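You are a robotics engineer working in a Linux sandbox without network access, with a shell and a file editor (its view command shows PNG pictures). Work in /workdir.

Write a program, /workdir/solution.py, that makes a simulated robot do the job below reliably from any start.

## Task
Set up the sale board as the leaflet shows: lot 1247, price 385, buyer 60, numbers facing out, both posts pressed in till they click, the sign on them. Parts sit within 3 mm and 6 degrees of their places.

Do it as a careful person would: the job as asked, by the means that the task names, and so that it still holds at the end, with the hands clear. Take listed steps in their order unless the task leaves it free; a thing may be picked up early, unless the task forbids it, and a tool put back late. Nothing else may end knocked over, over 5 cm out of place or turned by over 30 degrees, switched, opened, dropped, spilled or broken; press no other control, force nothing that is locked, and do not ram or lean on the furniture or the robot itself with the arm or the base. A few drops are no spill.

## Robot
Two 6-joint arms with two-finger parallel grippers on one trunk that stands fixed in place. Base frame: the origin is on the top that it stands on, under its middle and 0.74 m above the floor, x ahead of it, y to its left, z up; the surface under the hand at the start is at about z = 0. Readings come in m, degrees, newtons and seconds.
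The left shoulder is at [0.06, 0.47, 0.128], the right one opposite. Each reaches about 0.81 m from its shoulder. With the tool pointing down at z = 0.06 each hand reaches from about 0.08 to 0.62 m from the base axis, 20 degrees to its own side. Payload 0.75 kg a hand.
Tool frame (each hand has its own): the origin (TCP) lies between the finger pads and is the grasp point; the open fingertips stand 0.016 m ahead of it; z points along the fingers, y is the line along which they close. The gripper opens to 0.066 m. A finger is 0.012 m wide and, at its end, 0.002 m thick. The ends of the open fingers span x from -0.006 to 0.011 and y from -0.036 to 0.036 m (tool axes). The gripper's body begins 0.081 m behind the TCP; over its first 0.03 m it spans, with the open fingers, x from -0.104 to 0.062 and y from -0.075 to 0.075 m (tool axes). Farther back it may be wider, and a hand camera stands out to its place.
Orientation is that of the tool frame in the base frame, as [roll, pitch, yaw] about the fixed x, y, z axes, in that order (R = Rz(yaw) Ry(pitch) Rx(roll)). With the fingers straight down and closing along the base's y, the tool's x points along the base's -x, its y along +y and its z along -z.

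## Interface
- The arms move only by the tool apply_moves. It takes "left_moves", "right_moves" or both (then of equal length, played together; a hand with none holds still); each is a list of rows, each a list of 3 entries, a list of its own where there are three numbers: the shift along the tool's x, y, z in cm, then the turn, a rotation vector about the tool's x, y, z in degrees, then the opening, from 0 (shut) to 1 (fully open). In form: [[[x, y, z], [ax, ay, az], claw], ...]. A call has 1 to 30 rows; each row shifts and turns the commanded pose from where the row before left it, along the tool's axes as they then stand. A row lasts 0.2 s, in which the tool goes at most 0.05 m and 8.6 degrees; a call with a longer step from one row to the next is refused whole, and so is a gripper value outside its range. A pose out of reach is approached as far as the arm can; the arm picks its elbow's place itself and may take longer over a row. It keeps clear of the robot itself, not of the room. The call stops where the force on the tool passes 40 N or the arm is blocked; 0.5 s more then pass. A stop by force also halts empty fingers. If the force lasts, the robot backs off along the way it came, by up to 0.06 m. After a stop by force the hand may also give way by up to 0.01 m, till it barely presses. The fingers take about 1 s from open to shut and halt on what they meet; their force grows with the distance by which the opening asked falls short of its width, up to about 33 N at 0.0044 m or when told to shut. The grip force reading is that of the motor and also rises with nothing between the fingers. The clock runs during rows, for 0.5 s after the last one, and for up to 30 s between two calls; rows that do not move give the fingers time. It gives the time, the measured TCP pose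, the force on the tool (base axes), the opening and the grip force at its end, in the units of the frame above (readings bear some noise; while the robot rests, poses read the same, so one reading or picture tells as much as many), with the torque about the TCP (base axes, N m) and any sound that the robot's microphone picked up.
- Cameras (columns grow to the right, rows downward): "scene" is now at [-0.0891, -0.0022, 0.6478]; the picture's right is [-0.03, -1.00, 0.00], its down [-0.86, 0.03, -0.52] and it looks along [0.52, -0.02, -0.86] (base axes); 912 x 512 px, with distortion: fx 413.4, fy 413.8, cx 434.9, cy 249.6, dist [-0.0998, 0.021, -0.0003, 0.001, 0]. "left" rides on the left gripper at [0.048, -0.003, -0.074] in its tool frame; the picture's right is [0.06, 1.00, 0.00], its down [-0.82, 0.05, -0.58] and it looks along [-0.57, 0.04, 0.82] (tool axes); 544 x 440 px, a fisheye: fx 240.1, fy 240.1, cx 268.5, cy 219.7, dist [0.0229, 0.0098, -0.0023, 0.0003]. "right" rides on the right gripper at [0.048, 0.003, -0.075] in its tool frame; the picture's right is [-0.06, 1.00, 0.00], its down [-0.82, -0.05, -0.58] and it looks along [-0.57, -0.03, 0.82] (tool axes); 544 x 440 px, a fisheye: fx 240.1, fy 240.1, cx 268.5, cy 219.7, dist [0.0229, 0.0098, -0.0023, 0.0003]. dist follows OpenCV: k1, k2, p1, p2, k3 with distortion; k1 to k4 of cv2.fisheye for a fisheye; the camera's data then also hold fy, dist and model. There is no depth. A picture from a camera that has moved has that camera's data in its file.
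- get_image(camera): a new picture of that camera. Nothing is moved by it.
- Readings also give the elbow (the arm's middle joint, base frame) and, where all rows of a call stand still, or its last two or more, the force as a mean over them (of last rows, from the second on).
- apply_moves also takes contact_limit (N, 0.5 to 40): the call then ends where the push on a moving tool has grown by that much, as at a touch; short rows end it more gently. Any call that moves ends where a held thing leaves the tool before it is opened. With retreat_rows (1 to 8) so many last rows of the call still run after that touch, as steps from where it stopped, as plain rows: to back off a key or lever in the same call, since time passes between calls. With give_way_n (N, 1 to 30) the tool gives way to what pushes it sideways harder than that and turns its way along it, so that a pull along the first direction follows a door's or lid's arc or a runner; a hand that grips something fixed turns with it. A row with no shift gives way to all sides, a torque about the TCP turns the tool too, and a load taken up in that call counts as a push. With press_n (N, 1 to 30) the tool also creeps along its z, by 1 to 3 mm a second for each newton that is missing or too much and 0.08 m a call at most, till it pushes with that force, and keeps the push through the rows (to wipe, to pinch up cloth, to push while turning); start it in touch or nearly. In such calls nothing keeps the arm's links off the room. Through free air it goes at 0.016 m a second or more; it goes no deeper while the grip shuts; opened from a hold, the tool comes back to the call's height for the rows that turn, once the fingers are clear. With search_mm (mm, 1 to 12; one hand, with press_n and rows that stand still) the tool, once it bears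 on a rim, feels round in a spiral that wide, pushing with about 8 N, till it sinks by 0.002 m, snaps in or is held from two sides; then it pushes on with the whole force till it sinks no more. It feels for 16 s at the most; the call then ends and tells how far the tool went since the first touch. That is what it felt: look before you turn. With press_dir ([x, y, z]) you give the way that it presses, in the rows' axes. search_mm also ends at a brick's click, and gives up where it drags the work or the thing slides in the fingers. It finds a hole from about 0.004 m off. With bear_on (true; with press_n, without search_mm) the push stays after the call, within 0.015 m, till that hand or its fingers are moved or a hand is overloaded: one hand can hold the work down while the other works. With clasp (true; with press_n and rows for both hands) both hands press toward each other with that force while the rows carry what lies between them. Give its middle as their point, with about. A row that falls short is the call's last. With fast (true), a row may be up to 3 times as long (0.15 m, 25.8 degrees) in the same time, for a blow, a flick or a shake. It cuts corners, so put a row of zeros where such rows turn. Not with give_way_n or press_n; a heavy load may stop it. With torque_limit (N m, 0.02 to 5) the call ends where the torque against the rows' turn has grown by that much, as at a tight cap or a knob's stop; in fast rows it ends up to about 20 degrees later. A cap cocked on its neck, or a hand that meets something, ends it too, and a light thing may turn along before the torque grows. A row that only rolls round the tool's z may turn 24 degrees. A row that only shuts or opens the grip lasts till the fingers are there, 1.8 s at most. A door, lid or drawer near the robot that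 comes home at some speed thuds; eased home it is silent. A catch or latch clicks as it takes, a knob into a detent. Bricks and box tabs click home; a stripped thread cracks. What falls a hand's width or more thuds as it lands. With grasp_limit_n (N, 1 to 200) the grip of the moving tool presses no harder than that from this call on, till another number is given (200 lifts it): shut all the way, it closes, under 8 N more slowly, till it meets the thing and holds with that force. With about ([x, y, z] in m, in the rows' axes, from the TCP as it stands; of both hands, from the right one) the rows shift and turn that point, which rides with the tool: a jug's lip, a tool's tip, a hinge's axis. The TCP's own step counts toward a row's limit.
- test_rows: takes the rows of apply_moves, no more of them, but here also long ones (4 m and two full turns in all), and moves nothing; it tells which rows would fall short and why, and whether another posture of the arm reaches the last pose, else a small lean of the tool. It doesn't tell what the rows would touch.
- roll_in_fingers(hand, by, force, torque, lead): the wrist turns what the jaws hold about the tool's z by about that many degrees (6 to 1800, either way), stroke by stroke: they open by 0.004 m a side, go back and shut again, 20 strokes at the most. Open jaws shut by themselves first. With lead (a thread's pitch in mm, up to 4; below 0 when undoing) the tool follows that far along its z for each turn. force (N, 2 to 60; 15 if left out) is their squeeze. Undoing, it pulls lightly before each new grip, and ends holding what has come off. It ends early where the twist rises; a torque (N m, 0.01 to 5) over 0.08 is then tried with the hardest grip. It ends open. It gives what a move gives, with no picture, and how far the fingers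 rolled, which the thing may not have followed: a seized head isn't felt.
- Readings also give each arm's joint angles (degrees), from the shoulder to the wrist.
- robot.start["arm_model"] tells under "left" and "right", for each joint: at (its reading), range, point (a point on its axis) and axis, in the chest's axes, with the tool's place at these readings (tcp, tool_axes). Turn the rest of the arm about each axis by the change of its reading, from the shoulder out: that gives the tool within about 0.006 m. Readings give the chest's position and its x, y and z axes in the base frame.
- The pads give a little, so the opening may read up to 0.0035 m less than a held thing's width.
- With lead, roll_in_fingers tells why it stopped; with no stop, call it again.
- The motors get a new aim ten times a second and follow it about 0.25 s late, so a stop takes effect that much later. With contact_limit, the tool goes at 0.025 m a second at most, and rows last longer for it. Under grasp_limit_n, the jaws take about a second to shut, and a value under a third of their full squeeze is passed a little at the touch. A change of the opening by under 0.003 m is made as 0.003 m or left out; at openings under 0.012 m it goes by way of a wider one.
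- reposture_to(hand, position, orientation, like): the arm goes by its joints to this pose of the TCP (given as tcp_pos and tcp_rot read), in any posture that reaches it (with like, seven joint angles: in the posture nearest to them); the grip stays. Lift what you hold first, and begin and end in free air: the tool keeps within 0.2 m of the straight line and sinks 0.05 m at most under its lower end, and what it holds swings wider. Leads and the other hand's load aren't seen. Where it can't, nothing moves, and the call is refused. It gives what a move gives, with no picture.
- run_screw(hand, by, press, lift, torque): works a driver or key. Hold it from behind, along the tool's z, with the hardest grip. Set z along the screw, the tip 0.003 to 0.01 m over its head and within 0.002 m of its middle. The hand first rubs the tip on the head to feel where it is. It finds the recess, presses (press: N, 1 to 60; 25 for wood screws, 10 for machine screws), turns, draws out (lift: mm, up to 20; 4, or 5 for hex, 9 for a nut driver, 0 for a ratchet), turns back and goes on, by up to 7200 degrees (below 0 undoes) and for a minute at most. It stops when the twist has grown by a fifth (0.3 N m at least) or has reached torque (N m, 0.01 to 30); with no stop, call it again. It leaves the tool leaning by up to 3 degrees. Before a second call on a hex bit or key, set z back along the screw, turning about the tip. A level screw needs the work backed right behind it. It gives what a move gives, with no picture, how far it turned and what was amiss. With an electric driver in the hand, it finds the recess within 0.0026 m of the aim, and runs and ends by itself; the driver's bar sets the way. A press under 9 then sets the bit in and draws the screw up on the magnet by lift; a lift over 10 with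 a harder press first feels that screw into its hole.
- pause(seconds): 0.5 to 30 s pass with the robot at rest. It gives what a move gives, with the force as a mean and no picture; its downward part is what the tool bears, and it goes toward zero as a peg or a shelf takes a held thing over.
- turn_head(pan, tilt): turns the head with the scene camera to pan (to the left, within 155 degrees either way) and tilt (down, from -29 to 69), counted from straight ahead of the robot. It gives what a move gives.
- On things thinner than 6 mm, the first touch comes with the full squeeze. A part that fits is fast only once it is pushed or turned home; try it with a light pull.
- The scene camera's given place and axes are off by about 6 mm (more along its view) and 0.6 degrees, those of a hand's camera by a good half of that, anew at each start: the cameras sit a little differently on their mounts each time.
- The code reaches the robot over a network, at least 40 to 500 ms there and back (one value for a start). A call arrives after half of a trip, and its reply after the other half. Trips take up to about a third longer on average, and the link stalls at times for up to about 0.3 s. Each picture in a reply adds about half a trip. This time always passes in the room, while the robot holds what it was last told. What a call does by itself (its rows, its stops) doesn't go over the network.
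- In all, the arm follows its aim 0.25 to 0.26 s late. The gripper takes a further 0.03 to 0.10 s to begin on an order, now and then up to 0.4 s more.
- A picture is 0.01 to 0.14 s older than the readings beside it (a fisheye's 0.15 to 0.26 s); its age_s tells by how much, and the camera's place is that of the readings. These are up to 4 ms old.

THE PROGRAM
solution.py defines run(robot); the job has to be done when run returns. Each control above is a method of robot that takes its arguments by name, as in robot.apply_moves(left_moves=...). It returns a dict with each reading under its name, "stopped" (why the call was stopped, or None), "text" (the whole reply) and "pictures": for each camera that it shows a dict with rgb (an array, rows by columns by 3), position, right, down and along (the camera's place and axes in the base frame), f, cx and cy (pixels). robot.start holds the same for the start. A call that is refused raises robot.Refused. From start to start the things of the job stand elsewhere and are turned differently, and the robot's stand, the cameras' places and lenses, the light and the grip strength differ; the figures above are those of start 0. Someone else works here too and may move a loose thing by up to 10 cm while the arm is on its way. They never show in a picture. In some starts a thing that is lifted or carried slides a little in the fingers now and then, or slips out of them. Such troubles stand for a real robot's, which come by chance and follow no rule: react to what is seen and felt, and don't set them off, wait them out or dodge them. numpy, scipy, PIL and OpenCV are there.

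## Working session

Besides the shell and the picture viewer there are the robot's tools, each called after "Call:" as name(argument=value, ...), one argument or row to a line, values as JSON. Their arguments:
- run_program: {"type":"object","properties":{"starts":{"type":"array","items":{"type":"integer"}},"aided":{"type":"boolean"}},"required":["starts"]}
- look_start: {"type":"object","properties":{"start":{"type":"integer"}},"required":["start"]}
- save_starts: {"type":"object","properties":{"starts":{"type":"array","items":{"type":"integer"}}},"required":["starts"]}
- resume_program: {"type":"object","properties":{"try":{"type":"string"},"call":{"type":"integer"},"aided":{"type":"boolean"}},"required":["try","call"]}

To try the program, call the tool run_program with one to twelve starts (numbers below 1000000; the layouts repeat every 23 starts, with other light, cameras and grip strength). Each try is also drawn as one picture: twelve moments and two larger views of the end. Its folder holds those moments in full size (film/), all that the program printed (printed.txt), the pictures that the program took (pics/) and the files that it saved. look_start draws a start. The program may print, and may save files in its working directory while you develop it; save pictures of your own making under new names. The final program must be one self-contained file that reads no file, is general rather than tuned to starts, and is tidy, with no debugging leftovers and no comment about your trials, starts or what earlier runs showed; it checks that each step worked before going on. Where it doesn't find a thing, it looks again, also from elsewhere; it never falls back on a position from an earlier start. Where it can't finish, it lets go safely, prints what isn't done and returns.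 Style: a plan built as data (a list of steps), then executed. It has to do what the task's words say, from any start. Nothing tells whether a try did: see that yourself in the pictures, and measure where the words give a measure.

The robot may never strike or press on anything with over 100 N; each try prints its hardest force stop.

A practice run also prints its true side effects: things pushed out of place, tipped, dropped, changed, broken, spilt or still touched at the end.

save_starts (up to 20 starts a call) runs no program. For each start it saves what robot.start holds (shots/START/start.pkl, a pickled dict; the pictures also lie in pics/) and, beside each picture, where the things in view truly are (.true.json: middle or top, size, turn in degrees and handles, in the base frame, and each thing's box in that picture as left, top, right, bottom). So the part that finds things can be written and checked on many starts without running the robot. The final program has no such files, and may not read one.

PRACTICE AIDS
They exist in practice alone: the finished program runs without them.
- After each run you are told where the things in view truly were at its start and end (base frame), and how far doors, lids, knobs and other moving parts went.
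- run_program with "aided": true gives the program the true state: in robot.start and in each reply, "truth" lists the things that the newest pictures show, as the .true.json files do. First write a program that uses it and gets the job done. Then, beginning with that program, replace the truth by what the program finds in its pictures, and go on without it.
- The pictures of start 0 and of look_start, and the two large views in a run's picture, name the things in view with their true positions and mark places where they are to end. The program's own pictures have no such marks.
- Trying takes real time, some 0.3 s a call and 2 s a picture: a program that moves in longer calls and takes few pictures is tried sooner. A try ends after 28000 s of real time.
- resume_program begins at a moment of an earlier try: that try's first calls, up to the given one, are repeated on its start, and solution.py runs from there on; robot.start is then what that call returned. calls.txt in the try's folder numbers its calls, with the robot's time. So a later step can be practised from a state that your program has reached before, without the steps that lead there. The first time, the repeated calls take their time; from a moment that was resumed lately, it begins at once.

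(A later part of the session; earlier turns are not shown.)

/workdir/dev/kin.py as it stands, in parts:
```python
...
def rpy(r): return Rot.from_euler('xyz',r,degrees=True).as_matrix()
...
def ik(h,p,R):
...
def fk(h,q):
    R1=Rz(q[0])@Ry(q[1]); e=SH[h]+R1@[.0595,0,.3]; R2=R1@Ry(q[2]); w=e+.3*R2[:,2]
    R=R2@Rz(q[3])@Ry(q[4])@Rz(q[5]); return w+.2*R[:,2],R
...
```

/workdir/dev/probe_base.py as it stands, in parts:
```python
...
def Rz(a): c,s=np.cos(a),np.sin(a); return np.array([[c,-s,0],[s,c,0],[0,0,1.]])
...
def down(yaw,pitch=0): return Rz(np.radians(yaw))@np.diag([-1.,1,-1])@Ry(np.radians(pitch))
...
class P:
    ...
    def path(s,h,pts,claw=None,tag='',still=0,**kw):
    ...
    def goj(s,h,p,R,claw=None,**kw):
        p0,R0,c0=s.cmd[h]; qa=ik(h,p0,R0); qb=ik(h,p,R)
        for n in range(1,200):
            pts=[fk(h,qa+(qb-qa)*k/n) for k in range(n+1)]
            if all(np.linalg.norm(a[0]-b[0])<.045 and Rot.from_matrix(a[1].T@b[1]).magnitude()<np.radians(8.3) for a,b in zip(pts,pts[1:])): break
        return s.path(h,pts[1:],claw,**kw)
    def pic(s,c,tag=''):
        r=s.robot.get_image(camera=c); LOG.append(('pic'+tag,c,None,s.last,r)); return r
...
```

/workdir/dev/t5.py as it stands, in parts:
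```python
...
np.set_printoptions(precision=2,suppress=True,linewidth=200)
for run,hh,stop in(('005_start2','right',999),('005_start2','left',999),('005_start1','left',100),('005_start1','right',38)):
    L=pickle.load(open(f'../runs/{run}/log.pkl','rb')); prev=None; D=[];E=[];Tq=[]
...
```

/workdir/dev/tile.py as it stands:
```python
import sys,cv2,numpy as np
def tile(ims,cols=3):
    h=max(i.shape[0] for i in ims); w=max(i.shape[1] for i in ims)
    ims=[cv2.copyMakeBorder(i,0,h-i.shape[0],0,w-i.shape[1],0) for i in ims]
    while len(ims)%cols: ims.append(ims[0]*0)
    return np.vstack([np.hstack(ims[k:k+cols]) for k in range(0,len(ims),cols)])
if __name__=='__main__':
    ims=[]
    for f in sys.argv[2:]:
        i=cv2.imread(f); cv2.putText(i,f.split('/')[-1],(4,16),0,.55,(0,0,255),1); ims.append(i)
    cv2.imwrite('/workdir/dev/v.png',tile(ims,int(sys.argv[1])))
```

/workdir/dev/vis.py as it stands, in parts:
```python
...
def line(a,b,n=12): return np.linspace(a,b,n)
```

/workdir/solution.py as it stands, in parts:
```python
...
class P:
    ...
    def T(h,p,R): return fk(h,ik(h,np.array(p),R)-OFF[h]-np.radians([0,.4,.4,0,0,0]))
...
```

```bash
cd /workdir; cut -c1-330 runs/008_start1/printed.txt | grep -v "^left_\|^chest\|^right_\|^head" | head -90; python - <<'E'
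import pickle
L=pickle.load(open('runs/008_start1/log.pkl','rb'))
for e in L:
    if e[0].startswith(('search','press')):
        print(e[0],{k:v for k,v in e[4].items() if not k.startswith(('left','chest','text','head','truth','pic'))})
E
ls runs/008_start1/pics/*.png
```

```text
 left t 3.3 cmd [0.25 0.45 0.3 ] err mm [-0.8  3.  -1. ] rot [-0.9  0.2  0. ] F [5.1, -0.4, 4.9] w 0.066 0.0 None 
 right t 6.5 cmd [ 0.25 -0.45  0.3 ] err mm [ 2.6 -0.2 -2.3] rot [ 0.5 -0.  -0.3] F [5.8, 0.7, 4.9] w 0.066 0.1 None 
 left t 10.9 cmd [0.5409 0.2102 0.1198] err mm [-4.6  0.8 -7.9] rot [0.7 1.2 0.1] F [-14.4, 8.3, -2.5] w 0.0401 0.1 None 
 left t 13.7 cmd [0.5422 0.2097 0.0527] err mm [-2.3  0.4 -4.5] rot [ 0.3  0.5 -0.2] F [1.9, -1.4, 4.0] w 0.0401 0.0 None 
shut left t 15.2 cmd [0.5422 0.2097 0.0527] err mm [-2.3  0.4 -4.9] rot [ 0.3  0.5 -0.3] F [1.3, -1.4, 6.2] w 0.0175 26.1 None 
 left t 17.6 cmd [0.5409 0.2102 0.1198] err mm [ -2.7   1.2 -24.2] rot [1.2 2.4 0.1] F [1.2, -0.9, -5.8] w 0.0175 25.9 None 
 left t 21.2 cmd [0.4502 0.2928 0.2583] err mm [  4.3  -3.6 -16.5] rot [0.9 1.8 0.2] F [14.7, -6.0, 3.2] w 0.0175 25.7 None 
red sign [([0.463, 0.262, 0.218], 106.0, [0.191, 0.245], 1)]
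 left t 25.6 cmd [0.3024 0.1009 0.3759] err mm [  4.3  -2.8 -13.8] rot [1.6 1.2 0.2] F [9.1, -6.7, 1.5] w 0.0175 25.7 None 
 right t 31.2 cmd [ 0.2997 -0.063   0.3686] err mm [ -0.   -1.5 -11.1] rot [-1.1  0.8  0.1] F [-6.3, -6.7, -3.4] w 0.066 0.1 None 
 right t 33.4 cmd [ 0.2978 -0.0643  0.4671] err mm [  2.8   0.3 -10.6] rot [-0.9  0.7  0.1] F [-7.4, -5.7, -7.6] w 0.066 0.1 None 
 right t 36.0 cmd [ 0.3022 -0.0618  0.2698] err mm [-0.2 -2.4 -5. ] rot [-0.4  0.2  0. ] F [2.3, 0.8, 3.8] w 0.066 0.1 None 
 right t 42.1 cmd [ 0.25 -0.45  0.3 ] err mm [-0.4  2.3 -6. ] rot [0.1 1.1 0.4] F [0.1, -0.4, -6.6] w 0.066 0.0 None 
 left t 45.7 cmd [0.4502 0.2928 0.2583] err mm [-1.3 -0.6 -8.7] rot [ 0.1  1.2 -0.2] F [-10.6, 4.0, -7.9] w 0.0175 26.0 None 
 left t 48.6 cmd [0.5409 0.2102 0.1198] err mm [ -2.4   2.6 -11.8] rot [0.9 1.2 0.2] F [-15.4, 8.4, -3.7] w 0.0175 26.2 None 
 left t 51.2 cmd [0.5423 0.2097 0.0517] err mm [-0.9  0.6 -3.7] rot [ 0.4  0.7 -0.3] F [0.4, -1.2, 7.5] w 0.0175 25.7 None 
 left t 52.6 cmd [0.5423 0.2097 0.0517] err mm [-0.7  0.5 -4.6] rot [ 0.4  0.7 -0.1] F [-2.6, 1.3, 3.2] w 0.0396 0.0 None 
 left t 54.2 cmd [0.5409 0.2102 0.1198] err mm [ -1.7   1.4 -25.3] rot [1.3 2.6 0.1] F [1.1, -0.7, -5.4] w 0.0396 0.1 None 
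 left t 57.3 cmd [0.25 0.45 0.3 ] err mm [ 3.1 -0.8 -2.1] rot [ 0.   0.6 -0.2] F [5.8, -1.2, 4.5] w 0.0396 0.2 None 
 right t 59.3 cmd [ 0.3767 -0.2914  0.2048] err mm [-2.7 -1.7 -4.9] rot [-0.8  1.1  0.2] F [-7.5, -4.6, -2.3] w 0.0401 0.1 None 
 right t 61.0 cmd [ 0.3777 -0.291   0.1247] err mm [ 1.6  0.9 -4.4] rot [-0.3  0.4  0.1] F [-3.5, -2.5, 0.2] w 0.0401 0.0 None 
 right t 63.3 cmd [ 0.3785 -0.2909  0.0745] err mm [-0.3 -0.2 -0.5] rot [-0.3  0.5  0.2] F [2.2, 1.5, 5.0] w 0.0401 0.0 None 
shut right t 64.7 cmd [ 0.3785 -0.2909  0.0745] err mm [-0.6 -0.6 -1.8] rot [-0.1  0.4  0.3] F [2.5, 1.8, 5.9] w 0.013 25.9 None 
lift right t 67.9 cmd [ 0.3761 -0.2917  0.2548] err mm [  0.5   0.6 -14.1] rot [-0.9  1.8 -0. ] F [-2.1, -0.8, -7.1] w 0.013 25.8 None 
stepped board [([0.321, -0.013, 0.066], -90.0, [0.0, 0.132], 0)]
 right t 70.7 cmd [ 0.4068 -0.1363  0.2156] err mm [-1.5 -0.1 -9.6] rot [-0.9  0.8 -0. ] F [-7.8, -6.8, -4.9] w 0.013 26.0 None 
 right t 73.5 cmd [ 0.4072 -0.1359  0.1807] err mm [-0.9  0.3 -9. ] rot [-1.  1.  0.] F [7.2, 7.0, 3.0] w 0.013 26.4 None 
stepped board [([0.321, -0.013, 0.066], -90.0, [0.0, 0.132], 0)]
 right t 75.2 cmd [ 0.4068 -0.1363  0.2156] err mm [ -1.9  -0.6 -12.6] rot [-1.1  1.  -0. ] F [-8.1, -9.2, -8.2] w 0.013 26.0 None 
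 right t 78.0 cmd [ 0.4072 -0.1359  0.1807] err mm [-0.6  0.  -9.7] rot [-1.   0.9  0. ] F [6.6, 6.2, 3.7] w 0.013 25.9 None 
brass post [([0.392, -0.239, 0.052], -110.0, [0.004, 0.099], 0), ([0.404, -0.133, 0.15], -91.0, [0.102, 0.197], 0)]
search right t 91.0 cmd [ 0.4072 -0.1359  0.1807] err mm [  2.2   1.4 -43.4] rot [-0.2 -0.4 -0.7] F [5.6, 5.3, 6.8] w 0.0132 25.7 stopped in row 5 (right hand): it sank and bears again, or is held from two sides; the commanded pose is now the measured one 
t: 91.0
right joints allow a turn about the tool's z of: [130.0, -210.0]
the right tool went since the first touch: [0.0026, 0.0011, -0.0053]
stopped in row 5 (right hand): it sank and bears again, or is held from two sides; the commanded pose is now the measured one
brass post [([0.392, -0.239, 0.052], -110.0, [0.004, 0.099], 0), ([0.407, -0.132, 0.122], -86.0, [0.074, 0.169], 3)]
press10 right t 94.4 cmd [ 0.4072 -0.1359  0.1807] err mm [  2.3   1.  -43.4] rot [ 0.1 -0.8 -0.8] F [4.2, 2.8, 13.1] w 0.013 26.1 None 
{'stopped': None, 't': 94.4, 'right_tcp_pos': [0.4095, -0.1349, 0.1373], 'right_tcp_rot': [179.2, -0.1, -179.4], 'right_wrist_force': [4.2, 2.8, 13.1], 'right_mean force': [5.06, 4.59, 12.13], 'right_moment': [-0.39, 0.29, 0.01], 'right_gripper_width': 0.013, 'right_grasp_force': 26.1, 'right_joint angles': [43.5, 25.9, 0.0, 70.
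brass post [([0.392, -0.239, 0.052], -110.0, [0.004, 0.099], 0), ([0.407, -0.132, 0.122], -86.0, [0.074, 0.169], 3)]
press15 right t 97.1 cmd [ 0.4072 -0.1359  0.1807] err mm [  3.7   0.7 -48.2] rot [ 0.5 -1.3 -1. ] F [2.9, 2.3, 15.3] w 0.013 26.1 None 
{'stopped': None, 't': 97.1, 'right_tcp_pos': [0.4109, -0.1352, 0.1325], 'right_tcp_rot': [178.8, 0.4, -179.6], 'right_wrist_force': [2.9, 2.3, 15.3], 'right_mean force': [2.76, 2.0, 14.95], 'right_moment': [-0.31, 0.36, -0.04], 'right_gripper_width': 0.013, 'right_grasp_force': 26.1, 'right_joint angles': [43.4, 25.7, 0.0, 72.0
brass post [([0.392, -0.239, 0.052], -110.0, [0.004, 0.099], 0), ([0.407, -0.132, 0.121], -82.0, [0.074, 0.169], 3)]
press20 right t 99.9 cmd [ 0.4072 -0.1359  0.1807] err mm [  6.9  -0.1 -61.2] rot [ 1. -2. -1.] F [1.3, -0.3, 16.9] w 0.013 26.3 None 
{'stopped': None, 't': 99.9, 'right_tcp_pos': [0.4141, -0.136, 0.1195], 'right_tcp_rot': [178.3, 1.1, -179.6], 'right_wrist_force': [1.3, -0.3, 16.9], 'right_mean force': [1.48, -0.2, 16.45], 'right_moment': [-0.34, 0.29, 0.06], 'right_gripper_width': 0.013, 'right_grasp_force': 26.3, 'right_joint angles': [43.1, 25.9, 0.0, 74.2
brass post [([0.392, -0.239, 0.052], -110.0, [0.004, 0.099], 0), ([0.407, -0.133, 0.121], -75.0, [0.073, 0.169], 3)]
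press25 right t 102.7 cmd [ 0.4072 -0.1359  0.1807] err mm [  7.3  -0.1 -66.6] rot [ 1.3 -2.4 -1. ] F [-1.9, -4.5, 27.7] w 0.013 26.0 None 
{'stopped': None, 't': 102.7, 'right_tcp_pos': [0.4145, -0.136, 0.1141], 'right_tcp_rot': [178.0, 1.5, -179.6], 'right_wrist_force': [-1.9, -4.5, 27.7], 'right_mean force': [0.16, -1.64, 25.33], 'right_moment': [-0.55, 0.51, 0.06], 'right_gripper_width': 0.013, 'right_grasp_force': 26.0, 'right_joint angles': [43.1, 25.9, 0.0, 7
brass post [([0.392, -0.239, 0.052], -110.0, [0.004, 0.099], 0), ([0.407, -0.133, 0.121], -75.0, [0.073, 0.169], 3)]
press30 right t 105.5 cmd [ 0.4072 -0.1359  0.1807] err mm [  7.3   0.  -66.6] rot [ 1.5 -2.5 -1. ] F [-2.6, -5.0, 32.5] w 0.013 25.9 None 
{'stopped': None, 't': 105.5, 'right_tcp_pos': [0.4145, -0.1359, 0.1141], 'right_tcp_rot': [177.8, 1.6, -179.6], 'right_wrist_force': [-2.6, -5.0, 32.5], 'right_mean force': [-1.73, -3.72, 32.73], 'right_moment': [-0.62, 0.53, 0.07], 'right_gripper_width': 0.013, 'right_grasp_force': 25.9, 'right_joint angles': [43.1, 25.7, 0.0,
brass post [([0.392, -0.239, 0.052], -110.0, [0.004, 0.099], 0), ([0.407, -0.133, 0.121], -75.0, [0.073, 0.169], 3)]
 right t 107.2 cmd [ 0.4072 -0.1359  0.1807] err mm [  6.1  11.2 -65.6] rot [ 2.8 -3.8 -0.1] F [-6.0, -5.0, 20.0] w 0.0389 0.1 None 
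 right t 109.4 cmd [ 0.4064 -0.137   0.2655] err mm [   1.2    1.3 -106.4] rot [-1.1  0.4 -0.8] F [-0.4, -0.7, -4.8] w 0.0398 0.0 None 
 right t 112.9 cmd [ 0.2847 -0.2553  0.2044] err mm [-0.5 -0.8 -0.4] rot [-0.4  0.1 -0.3] F [1.1, 0.1, 4.5] w 0.0398 0.1 None 
 right t 114.7 cmd [ 0.2859 -0.2546  0.1042] err mm [-0.4 -0.5 -0.3] rot [-0.1  0.1  0.3] F [0.3, 1.1, 4.8] w 0.0398 0.1 None 
 right t 116.9 cmd [ 0.2867 -0.2544  0.054 ] err mm [-0.1 -0.3 -1.1] rot [-0.5  0.3 -0. ] F [1.4, 1.1, 5.4] w 0.0398 0.1 None 
shut right t 118.3 cmd [ 0.2867 -0.2544  0.054 ] err mm [-0.7 -1.1 -2.4] rot [-0.5  0.3 -0.1] F [2.8, 2.3, 3.2] w 0.0168 25.3 None 
lift right t 121.7 cmd [ 0.2841 -0.2558  0.2544] err mm [ -0.8   0.3 -11. ] rot [-1.3  1.4  0.3] F [-0.9, 0.2, -6.6] w 0.0168 26.0 None 
stepped board [([0.321, -0.013, 0.066], -90.0, [0.0, 0.132], 0)]
Traceback (most recent call last):
  File "solution.py", line 65, in run
    try: go(robot,s)
         ~~^^^^^^^^^
  File "solution.py", line 110, in go
    s.goj(h,*T(h,c+[0,0,.24],R),still=2); s.go(h,*T(h,c+[0,0,.155],R),step=.01,still=3); s.pic(h,'blockhover')
             ~^^^^^^^^^^^^^^^^^
  File "solution.py", line 68, in T
    def T(h,p,R): return fk(h,ik(h,np.array(p),R)-OFF[h]-np.radians([0,.4,.4,0,0,0]))
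                              ~~~~~~~~~~~~~~~~~~~^~~~~~~
TypeError: unsupported operand type(s) for -: 'NoneType' and 'float'
search {'stopped': 'stopped in row 5 (right hand): it sank and bears again, or is held from two sides; the commanded pose is now the measured one', 't': 91.0, 'right_tcp_pos': [0.4094, -0.1345, 0.1373], 'right_tcp_rot': [179.5, -0.5, -179.3], 'right_wrist_force': [5.6, 5.3, 6.8], 'right_mean force': [1.9, -0.06, 9.75], 'right_moment': [-0.17, 0.07, -0.03], 'right_gripper_width': 0.0132, 'right_grasp_force': 25.7, 'right_joint angles': [43.6, 26.3, 0.0, 70.1, 0.7, 83.6, 42.8], 'right_elbow': [0.1949, -0.3409, 0.3699], "right joints allow a turn about the tool's z of": [130.0, -210.0], 'the right tool went since the first touch': [0.0026, 0.0011, -0.0053], 'stopped in row 5 (right hand)': 'it sank and bears again, or is held from two sides; the commanded pose is now the measured one'}
press10 {'stopped': None, 't': 94.4, 'right_tcp_pos': [0.4095, -0.1349, 0.1373], 'right_tcp_rot': [179.2, -0.1, -179.4], 'right_wrist_force': [4.2, 2.8, 13.1], 'right_mean force': [5.06, 4.59, 12.13], 'right_moment': [-0.39, 0.29, 0.01], 'right_gripper_width': 0.013, 'right_grasp_force': 26.1, 'right_joint angles': [43.5, 25.9, 0.0, 70.8, 0.7, 82.8, 42.8], 'right_elbow': [0.194, -0.3431, 0.372], "right joints allow a turn about the tool's z of": [130.0, -210.0]}
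press15 {'stopped': None, 't': 97.1, 'right_tcp_pos': [0.4109, -0.1352, 0.1325], 'right_tcp_rot': [178.8, 0.4, -179.6], 'right_wrist_force': [2.9, 2.3, 15.3], 'right_mean force': [2.76, 2.0, 14.95], 'right_moment': [-0.31, 0.36, -0.04], 'right_gripper_width': 0.013, 'right_grasp_force': 26.1, 'right_joint angles': [43.4, 25.7, 0.0, 72.0, 0.7, 81.2, 42.8], 'right_elbow': [0.1941, -0.3442, 0.372], "right joints allow a turn about the tool's z of": [130.0, -210.0]}
press20 {'stopped': None, 't': 99.9, 'right_tcp_pos': [0.4141, -0.136, 0.1195], 'right_tcp_rot': [178.3, 1.1, -179.6], 'right_wrist_force': [1.3, -0.3, 16.9], 'right_mean force': [1.48, -0.2, 16.45], 'right_moment': [-0.34, 0.29, 0.06], 'right_gripper_width': 0.013, 'right_grasp_force': 26.3, 'right_joint angles': [43.1, 25.9, 0.0, 74.2, 0.6, 77.9, 42.6], 'right_elbow': [0.195, -0.3441, 0.3719], "right joints allow a turn about the tool's z of": [130.0, -210.0]}
press25 {'stopped': None, 't': 102.7, 'right_tcp_pos': [0.4145, -0.136, 0.1141], 'right_tcp_rot': [178.0, 1.5, -179.6], 'right_wrist_force': [-1.9, -4.5, 27.7], 'right_mean force': [0.16, -1.64, 25.33], 'right_moment': [-0.55, 0.51, 0.06], 'right_gripper_width': 0.013, 'right_grasp_force': 26.0, 'right_joint angles': [43.1, 25.9, 0.0, 75.4, 0.5, 76.4, 42.5], 'right_elbow': [0.195, -0.3441, 0.3719], "right joints allow a turn about the tool's z of": [130.0, -210.0]}
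press30 {'stopped': None, 't': 105.5, 'right_tcp_pos': [0.4145, -0.1359, 0.1141], 'right_tcp_rot': [177.8, 1.6, -179.6], 'right_wrist_force': [-2.6, -5.0, 32.5], 'right_mean force': [-1.73, -3.72, 32.73], 'right_moment': [-0.62, 0.53, 0.07], 'right_gripper_width': 0.013, 'right_grasp_force': 25.9, 'right_joint angles': [43.1, 25.7, 0.0, 75.6, 0.5, 76.0, 42.5], 'right_elbow': [0.194, -0.345, 0.3731], "right joints allow a turn about the tool's z of": [130.0, -210.0]}
runs/008_start1/pics/000_left.png
runs/008_start1/pics/000_right.png
runs/008_start1/pics/000_scene.png
runs/008_start1/pics/007_left.png
runs/008_start1/pics/011_left.png
runs/008_start1/pics/013_left.png
runs/008_start1/pics/016_left.png
runs/008_start1/pics/017_scene.png
runs/008_start1/pics/019_left.png
runs/008_start1/pics/022_right.png
runs/008_start1/pics/024_right.png
runs/008_start1/pics/026_right.png
runs/008_start1/pics/045_right.png
runs/008_start1/pics/046_scene.png
runs/008_start1/pics/049_scene.png
runs/008_start1/pics/052_right.png
runs/008_start1/pics/053_right.png
runs/008_start1/pics/057_right.png
runs/008_start1/pics/058_right.png
runs/008_start1/pics/060_right.png
runs/008_start1/pics/063_right.png
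runs/008_start1/pics/065_right.png
runs/008_start1/pics/068_right.png
runs/008_start1/pics/070_right.png
runs/008_start1/pics/074_right.png
runs/008_start1/pics/082_right.png
runs/008_start1/pics/083_scene.png
```

```bash
cd /workdir/runs/008_start1/pics; python /workdir/dev/tile.py 3 007_left.png 011_left.png 016_left.png 022_right.png 024_right.png 026_right.png 052_right.png 057_right.png 074_right.png
```

```text
(no output)
```

View /workdir/dev/v.png

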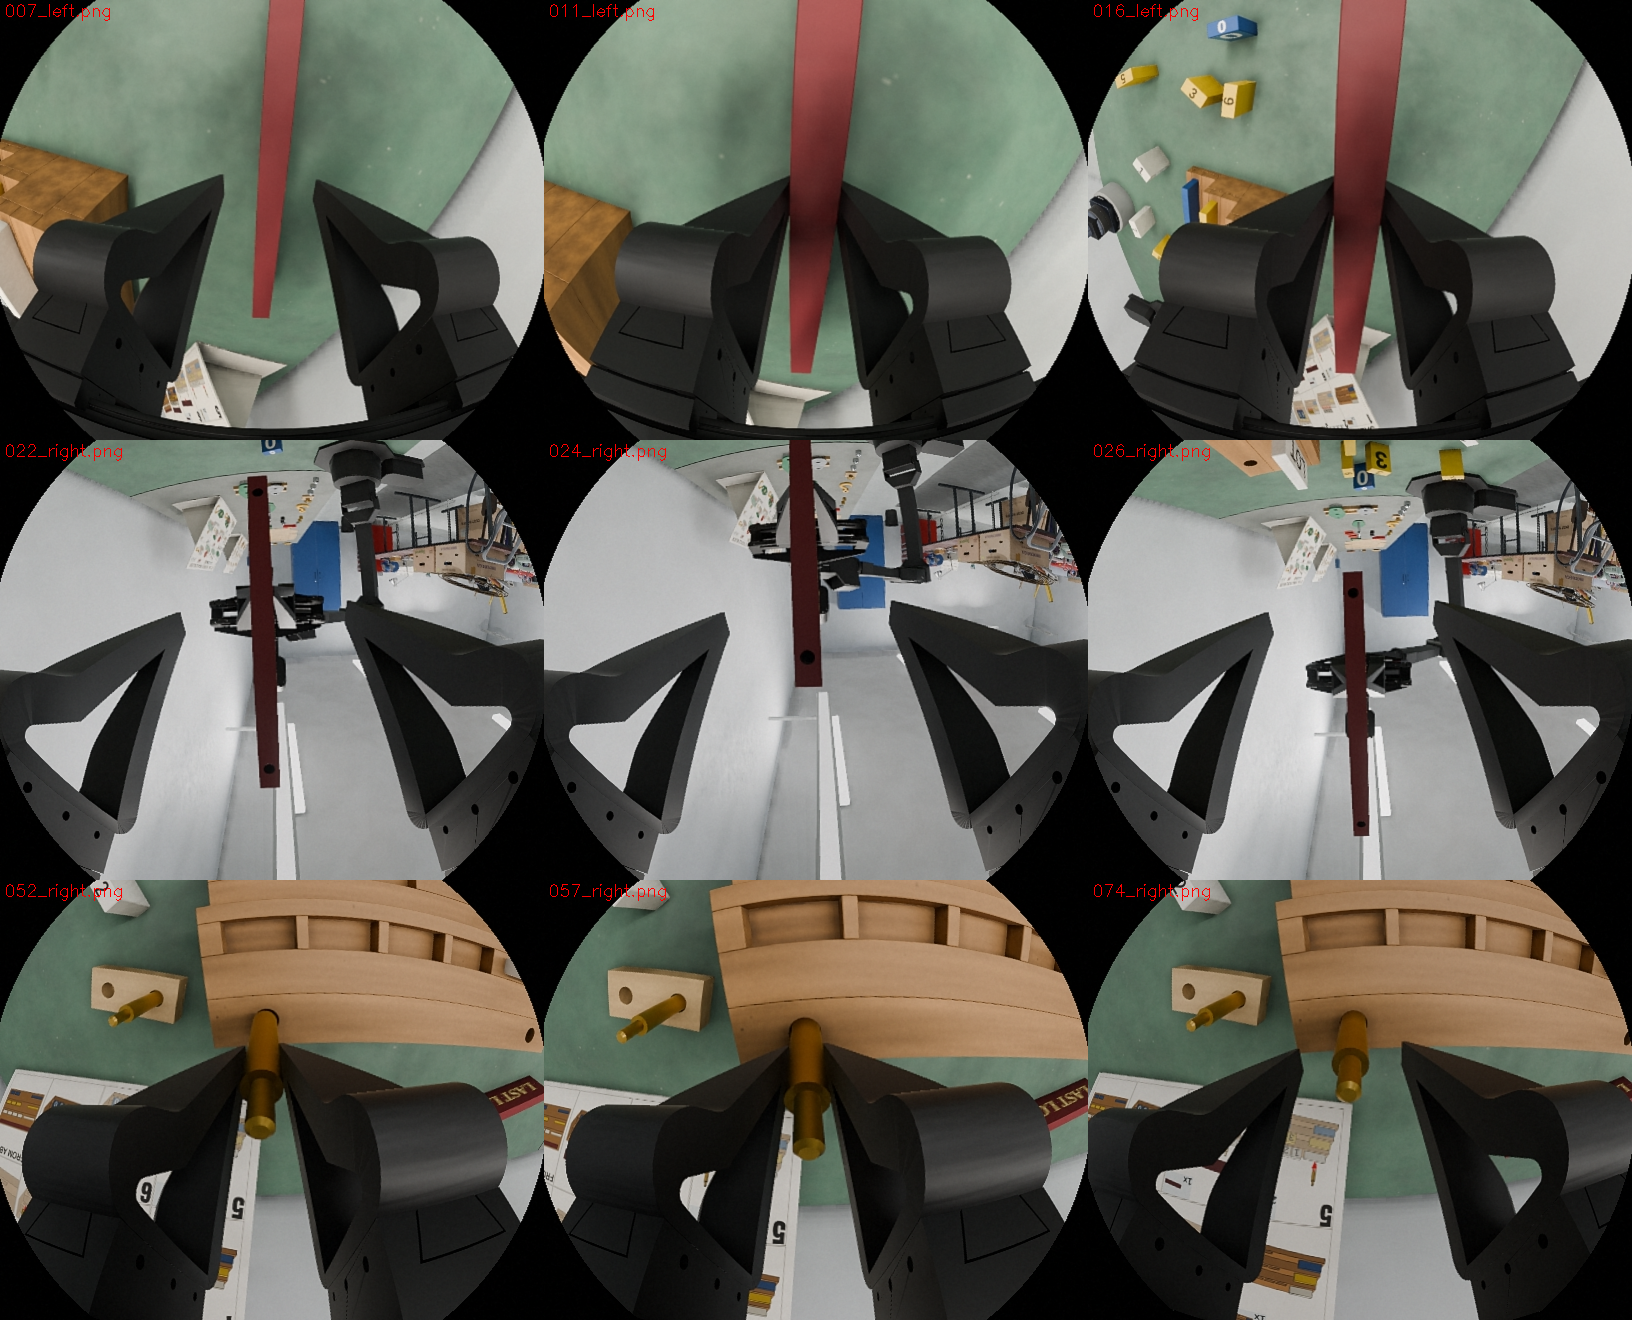

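```bash
cd /workdir
cat > dev/t8.py <<'E'
import pickle,numpy as np
from kin import *
np.set_printoptions(precision=3,suppress=True,linewidth=160)
def jac(h,q):
    p,R=fk(h,q); J=np.zeros((6,6))
    for j in range(6):
        d=np.zeros(6); d[j]=1e-6; p2,R2=fk(h,q+d); J[:3,j]=(p2-p)/1e-6; J[3:,j]=Rot.from_matrix(R2@R.T).as_rotvec()/1e-6
    return J
D=[]
for f in('005_start1','005_start2','008_start1'):
    L=pickle.load(open(f'../runs/{f}/log.pkl','rb'))
    for tag,h,p,R,r in L:
        if p is None or tag.startswith(('search','press')): continue
        qc=ik(h,p,R); q=ik(h,np.array(r[h+'_tcp_pos']),rpy(r[h+'_tcp_rot']))
        if qc is None or np.abs(q-qc).max()>.08: continue
        tau=jac(h,q).T@np.r_[r[h+'_wrist_force'],r[h+'_moment']]
        D.append(np.r_[q-qc,tau,q,h=='left',f[-1]=='2'])
D=np.array(D); print(D.shape)
import matplotlib; matplotlib.use('Agg'); import matplotlib.pyplot as plt
fig,ax=plt.subplots(2,3,figsize=(15,9))
for j in range(6):
    ax.flat[j].scatter(np.degrees(D[:,j]),D[:,6+j],c=D[:,18]+2*D[:,19],s=10); ax.flat[j].grid()
    print(j,np.polyfit(D[:,j],D[:,6+j],1))
plt.savefig('v.png',dpi=80)
E
cd dev; python t8.py; cat ../runs/008_start1/calls.txt | tail -22
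```

```text
(143, 20)
46 91.8 s get_image
47 94.4 s apply_moves
48 94.6 s get_image
49 97.1 s apply_moves
50 97.4 s get_image
51 99.9 s apply_moves
52 100.2 s get_image
53 102.7 s apply_moves
54 103.0 s get_image
55 105.5 s apply_moves
56 105.7 s get_image
57 107.2 s apply_moves
58 109.4 s apply_moves
59 109.7 s get_image
60 111.5 s reposture_to
61 112.9 s apply_moves
62 114.7 s apply_moves
63 116.9 s apply_moves
64 118.3 s apply_moves
65 121.7 s apply_moves
66 122.0 s get_image
67 122.5 s get_imageTraceback (most recent call last):
  File "/workdir/dev/t8.py", line 19, in <module>
    import matplotlib; matplotlib.use('Agg'); import matplotlib.pyplot as plt
    ^^^^^^^^^^^^^^^^^
ModuleNotFoundError: No module named 'matplotlib'
```

```bash
cd /workdir/dev; cat > plot.py <<'E'
import cv2,numpy as np
from tile import tile
COL=[(200,0,0),(0,150,0),(0,0,220),(0,150,200),(160,0,160),(0,0,0),(150,150,0),(120,120,120)]
def scat(x,y,c=None,title='',S=420):
    x=np.asarray(x,float);y=np.asarray(y,float)
    im=np.full((S,S+60,3),255,np.uint8); x0,x1,y0,y1=x.min(),x.max(),y.min(),y.max()
    f=lambda a,b:(int(50+(a-x0)/(x1-x0+1e-12)*(S-10)),int(S-30-(b-y0)/(y1-y0+1e-12)*(S-55)))
    for v in np.linspace(x0,x1,5): cv2.line(im,f(v,y0),f(v,y1),(220,)*3); cv2.putText(im,'%.3g'%v,(f(v,y0)[0]-20,S-10),0,.4,0)
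    for v in np.linspace(y0,y1,5): cv2.line(im,f(x0,v),f(x1,v),(220,)*3); cv2.putText(im,'%.3g'%v,(0,f(x0,v)[1]),0,.4,0)
    for k in range(len(x)): cv2.circle(im,f(x[k],y[k]),2,COL[int(c[k])%8] if c is not None else COL[0],-1)
    cv2.putText(im,title,(60,15),0,.5,0); return im
def save(ims,cols=3): cv2.imwrite('/workdir/dev/v.png',tile(ims,cols))
E
python - <<'E'
s=open('t8.py').read().split('import matplotlib')[0]
s+='''
from plot import *
for j in range(6): print(j,np.polyfit(D[:,j],D[:,6+j],1))
save([scat(np.degrees(D[:,j]),D[:,6+j],D[:,18]+2*D[:,19],'joint %d'%j) for j in range(6)])
'''
open('t8.py','w').write(s)
E
python t8.py
```

```text
(143, 20)
0 [-1.171  0.061]
1 [-23.345   0.512]
2 [78.378 -0.073]
3 [2.484 0.014]
4 [-23.74   0.11]
5 [-0.41 -0.01]
```

View /workdir/dev/v.png

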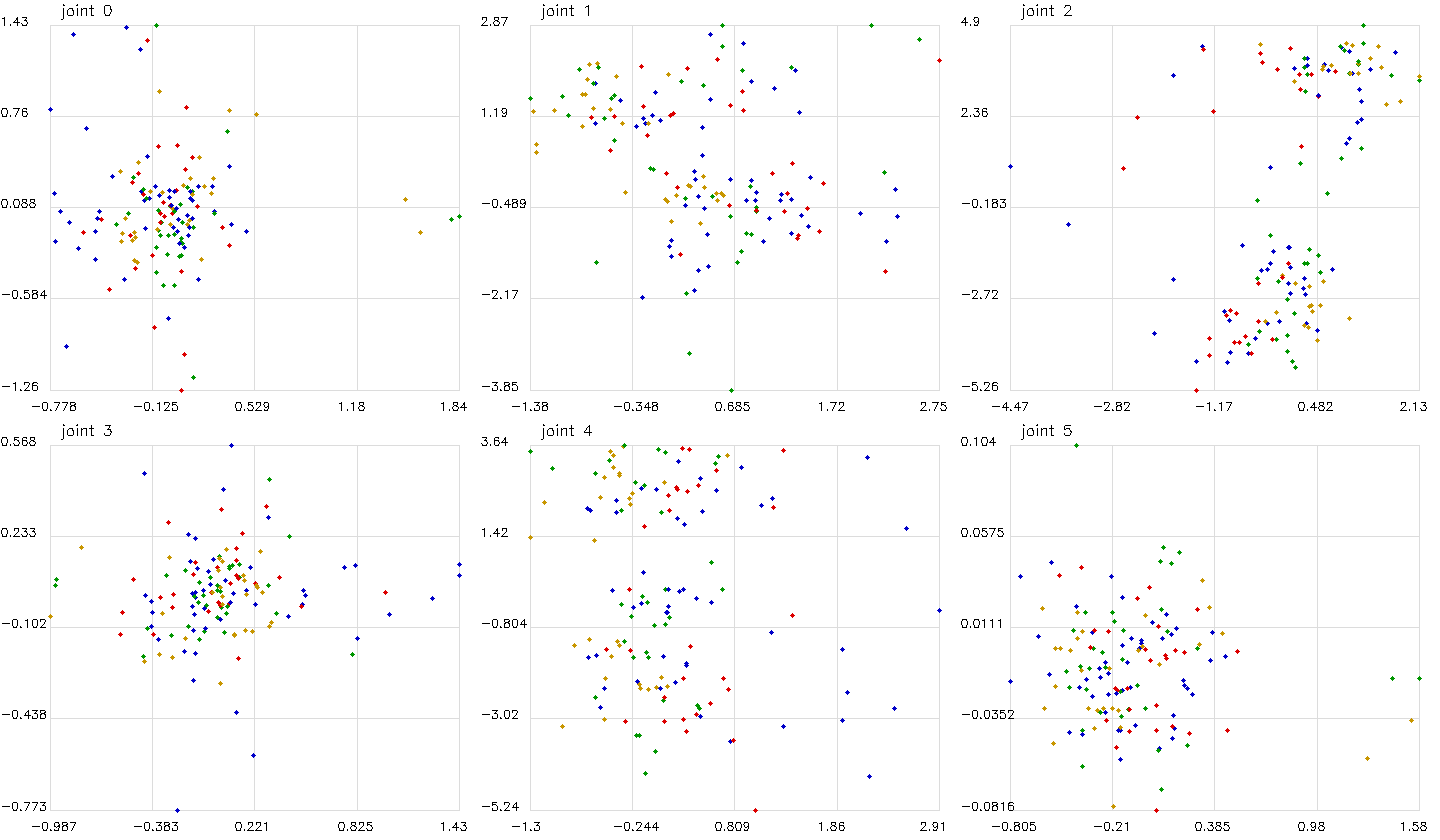

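```bash
cd /workdir; cp dev/probe_base.py solution.py; cat >> solution.py <<'E'
OFF={'right':np.radians([0.65,0.03,-0.02,-1.13,-1.02,2.01]),'left':np.radians([-0.27,0.32,0.11,2.47,0.95,-2.13])}
def run(robot):
    s=P(robot)
    try: go(robot,s)
    finally: s.save()
def go(robot,s):
    def T(h,p,R): return fk(h,ik(h,np.array(p),R)-OFF[h]-np.radians([0,.4,.4,0,0,0]))
    def sync(h,p,R):
        robot.reposture_to(hand=h,position=list(p),orientation=list(Rot.from_matrix(R).as_euler('xyz',degrees=True))); s.cmd[h][:2]=[np.array(p),R]
    def find(name,c='scene'):
        r=s.pic(c,'truth'); t=[t for t in r['truth'] if t['name']==name]; print(name,[(a['centre'],a['yaw'],a['foot_top_z'],a['tilt']) for a in t]); return t
    def brd():
        t=find('stepped board')[0]; return np.array([*t['centre'][:2],0]),t['yaw']
    def fetch(h,x,y,yaw,z,op,tag):
        R=down(yaw); c=np.array([x,y,0])-R@[.003,0,0]
        s.goj(h,*T(h,c+[0,0,.2],R),claw=op); s.go(h,*T(h,c+[0,0,z+.05],R),still=2)
        s.go(h,*T(h,c+[0,0,z],R),step=.012,still=2)
        r=s.path(h,[],claw=0,still=1,tag='shut')
        s.go(h,*T(h,c+[0,0,.25],R),step=.02,still=2,tag='lift'); s.pic(h,tag+'lift')
        return c,R
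    h='right'; s.cmd[h]=[np.array([.3,-.3,.28]),down(0),.6]
    R=down(0); c=np.array([.405,-.133,0])-R@[.003,0,0]
    s.goj(h,*T(h,c+[0,0,.25],R)); s.go(h,*T(h,c+[0,0,.176],R),step=.01,still=2); s.pic(h,'pin'); s.path(h,[],claw=0,still=1,tag='shut'); s.pic(h,'pinshut')
    for k in range(14):
        r=s.go(h,*T(h,c+[0,0,.172-.005*k],R),step=.003,still=2,tag='pr%d'%k); print({k:v for k,v in r.items() if not k.startswith(('left','chest','text','head','truth','pic','right_el','right jo'))})
        if k%3==2: find('brass post',h)
        if r['stopped'] or r['right_wrist_force'][2]>34: break
    find('brass post',h)
    if not r['stopped']: s.go(h,*T(h,c+[0,0,.165],R),step=.01,still=2)
    s.path(h,[],claw=.6,still=1); p,R1,_=s.cmd[h]; s.go(h,p+[0,0,.08],R1,step=.02,still=2); find('brass post',h)
    sync(h,[.3,-.3,.28],down(0))
    c,R=fetch(h,.284,-.255,22,.05,.6,'block')
    b,yaw=brd(); R=down(yaw); c=b+Rz(np.radians(yaw))@[.121-.048,.032,0]-R@[.003,0,0]
    s.goj(h,*T(h,c+[0,0,.225],R),still=2); s.go(h,*T(h,c+[0,0,.158],R),step=.01,still=3); s.pic(h,'blockhover'); find('figure two block',h)
    r=s.path(h,[],still=5,press_n=6,search_mm=5,tag='search'); print(r['text']); find('figure two block',h)
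    s.path(h,[],claw=.5,still=1);  p,R1,_=s.cmd[h]; s.go(h,p+[0,0,.08],R1,step=.02,still=2); find('figure two block',h)
    sync(h,[.3,-.3,.28],down(0))
    b,yaw=brd(); R=down(yaw+90); Q=Rz(np.radians(yaw))
    s.goj(h,*T(h,b+Q@[.20,-.03,.24],R),claw=0); s.go(h,*T(h,b+Q@[.20,-.03,.05],R),step=.02,still=2,tag='beside')
    for x in(.17,.155,.14,.125,.11,.095): s.go(h,*T(h,b+Q@[x,-.03,.05],R),step=.005,tag='push')
    s.go(h,*T(h,b+Q@[.16,-.03,.05],R),step=.01);s.go(h,*T(h,b+Q@[.16,-.03,.24],R),step=.03); brd()
E
```

```text
(no output)
```

Call:
resume_program(
  try="008_start1",
  call=60,
  aided=true,
)

```text
start 1: the program ran to its end; ended at 207 s after 52 calls; force stops 0; side effects: none; picture: runs/009_start1/film.png
truly, at the start (base frame, m): stepped board middle [0.321, -0.013, 0.066], turned -90.0 degrees; figure three block middle [0.253, 0.274, 0.028], turned -29.0 degrees; figure one block middle [0.152, 0.142, 0.028], turned -42.0 degrees; figure zero block middle [0.277, 0.356, 0.028], turned 20.0 degrees; figure seven block middle [0.1, 0.001, 0.028], turned -78.0 degrees; figure five block middle [0.12, 0.28, 0.028], turned -156.0 degrees; figure four block middle [0.144, -0.303, 0.028], turned -159.0 degrees; figure six block middle [0.261, -0.457, 0.028], turned 153.0 degrees; figure eight block middle [0.154, -0.055, 0.028], turned -24.0 degrees; figure two block middle [0.284, -0.255, 0.028], turned 22.0 degrees; red sign middle [0.549, 0.183, 0.025], turned 106.0 degrees; brass post middle [0.394, -0.236, 0.052], turned -108.0 degrees; brass post middle [0.376, -0.289, 0.052], turned -108.0 degrees; post holder middle [0.385, -0.262, 0.012], turned -108.0 degrees; figure nine block middle [0.305, 0.273, 0.028],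 turned -87.0 degrees; leaflet middle [0.579, -0.371, 0.133], turned -102.0 degrees
truly, at the end (base frame, m): stepped board middle [0.339, 0.041, 0.066], turned -93.0 degrees; figure three block middle [0.253, 0.274, 0.028], turned -29.0 degrees; figure one block middle [0.152, 0.142, 0.028], turned -42.0 degrees; figure zero block middle [0.277, 0.356, 0.028], turned 20.0 degrees; figure seven block middle [0.1, 0.001, 0.028], turned -78.0 degrees; figure five block middle [0.12, 0.28, 0.028], turned -156.0 degrees; figure four block middle [0.144, -0.303, 0.028], turned -159.0 degrees; figure six block middle [0.261, -0.457, 0.028], turned 153.0 degrees; figure eight block middle [0.154, -0.055, 0.028], turned -24.0 degrees; figure two block middle [0.367, -0.033, 0.112], turned -92.0 degrees; red sign middle [0.551, 0.183, 0.025], turned 106.0 degrees; brass post middle [0.392, -0.239, 0.052], turned -110.0 degrees; brass post middle [0.417, -0.082, 0.121], turned -76.0 degrees; post holder middle [0.382, -0.265, 0.012], turned -110.0 degrees; figure nine block middle [0.305, 0.273, 0.028], turned -87.0 degrees; dome nut middle [0.135, 0.635, 0.011], turned -56.0 degrees
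left_elbow: [-0.0349, 0.48, 0.4189]
right_tcp_pos: [0.3522, -0.0907, 0.134]
right_tcp_rot: [-179.2, -0.4, 90.1]
right_wrist_force: [-7.0, -14.3, 10.7]
right_mean force: [1.05, 1.26, 9.78]
right_moment: [0.35, -0.1, 0.03]
right_gripper_width: 0.0168
right_grasp_force: 25.8
right_joint angles: [52.0, 25.3, 0.0, 72.4, 0.9, 82.4, 141.7]
right_elbow: [0.172, -0.3271, 0.374]
right joints allow a turn about the tool's z of: [30.0, -310.0]
the right tool went since the first touch: [-0.0005, 0.0013, -0.0019]
chest position: [-0.0, 0.0, 0.1281]
chest axes: [[1.0, 0.0, 0.0001], [0.0, 1.0, 0.0], [-0.0001, 0.0, 1.0]]
head pan, tilt: [2.7, 56.5]
figure two block [([0.352, -0.085, 0.112], -90.0, [0.084, 0.14], 1)]
 right t 182.9 cmd [ 0.3527 -0.0918  0.1636] err mm [ -0.2   1.2 -29.5] rot [-0.1 -0.3 -1.1] F [4.9, 6.5, 2.4] w 0.0329 0.1 None 
 right t 185.1 cmd [ 0.3527 -0.0918  0.2436] err mm [ -9.8   8.8 -40.5] rot [-0.9  0.7 -0.4] F [-8.7, -12.2, -6.9] w 0.0329 0.1 None 
figure two block [([0.353, -0.085, 0.112], -90.0, [0.084, 0.14], 0)]
stepped board [([0.321, -0.013, 0.066], -90.0, [0.0, 0.132], 0)]
 right t 189.6 cmd [ 0.2889 -0.2153  0.2446] err mm [-1.5 -3.1 -7.1] rot [-1.2  0.9  0.1] F [-5.8, -6.7, -3.8] w 0.0 20.4 None 
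beside right t 192.9 cmd [ 0.2911 -0.2138  0.0543] err mm [-0.3 -1.3  0.8] rot [-0.2  0.1 -0.1] F [0.2, 0.5, 4.6] w 0.0 20.5 None 
push right t 194.8 cmd [ 0.2913 -0.184   0.0545] err mm [-2.9 -3.9 -5.5] rot [-0.6  0.3  0.1] F [-5.9, -7.1, -1.7] w 0.0 20.4 None 
push right t 196.2 cmd [ 0.2914 -0.169   0.0546] err mm [ -2.4 -12.8  -4.3] rot [-1.6  1.  -0. ] F [-10.7, -18.4, 7.3] w 0.0 20.7 None 
push right t 197.6 cmd [ 0.2914 -0.1541  0.0547] err mm [  2.2 -14.4  -3. ] rot [-1.5  0.9 -0.5] F [-10.2, -20.1, 8.4] w 0.0 20.2 None 
push right t 199.1 cmd [ 0.2915 -0.1392  0.0548] err mm [  6.1 -16.8  -2.2] rot [-1.5  0.7 -0.9] F [-9.2, -23.4, 12.7] w 0.0 20.0 None 
push right t 200.4 cmd [ 0.2916 -0.1243  0.0549] err mm [  9.  -17.9  -0.9] rot [-1.6  0.6 -1.5] F [-6.1, -18.2, 9.5] w 0.0 19.7 None 
push right t 201.8 cmd [ 0.2917 -0.1093  0.055 ] err mm [ 10.4 -16.3  -0.8] rot [-1.4  0.2 -2. ] F [-8.3, -21.7, 9.7] w 0.0 20.6 None 
 right t 204.0 cmd [ 0.2913 -0.174   0.0546] err mm [ -2.   -0.6 -10.2] rot [-1.4  1.1  0.1] F [6.8, 9.0, -2.0] w 0.0 20.7 None 
 right t 206.3 cmd [ 0.2893 -0.1757  0.2448] err mm [ -0.2   2.  -12.4] rot [-1.7  1.3 -0.2] F [-0.4, 0.1, -5.2] w 0.0 20.4 None 
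stepped board [([0.339, 0.041, 0.066], -93.0, [0.0, 0.132], 0)]
```

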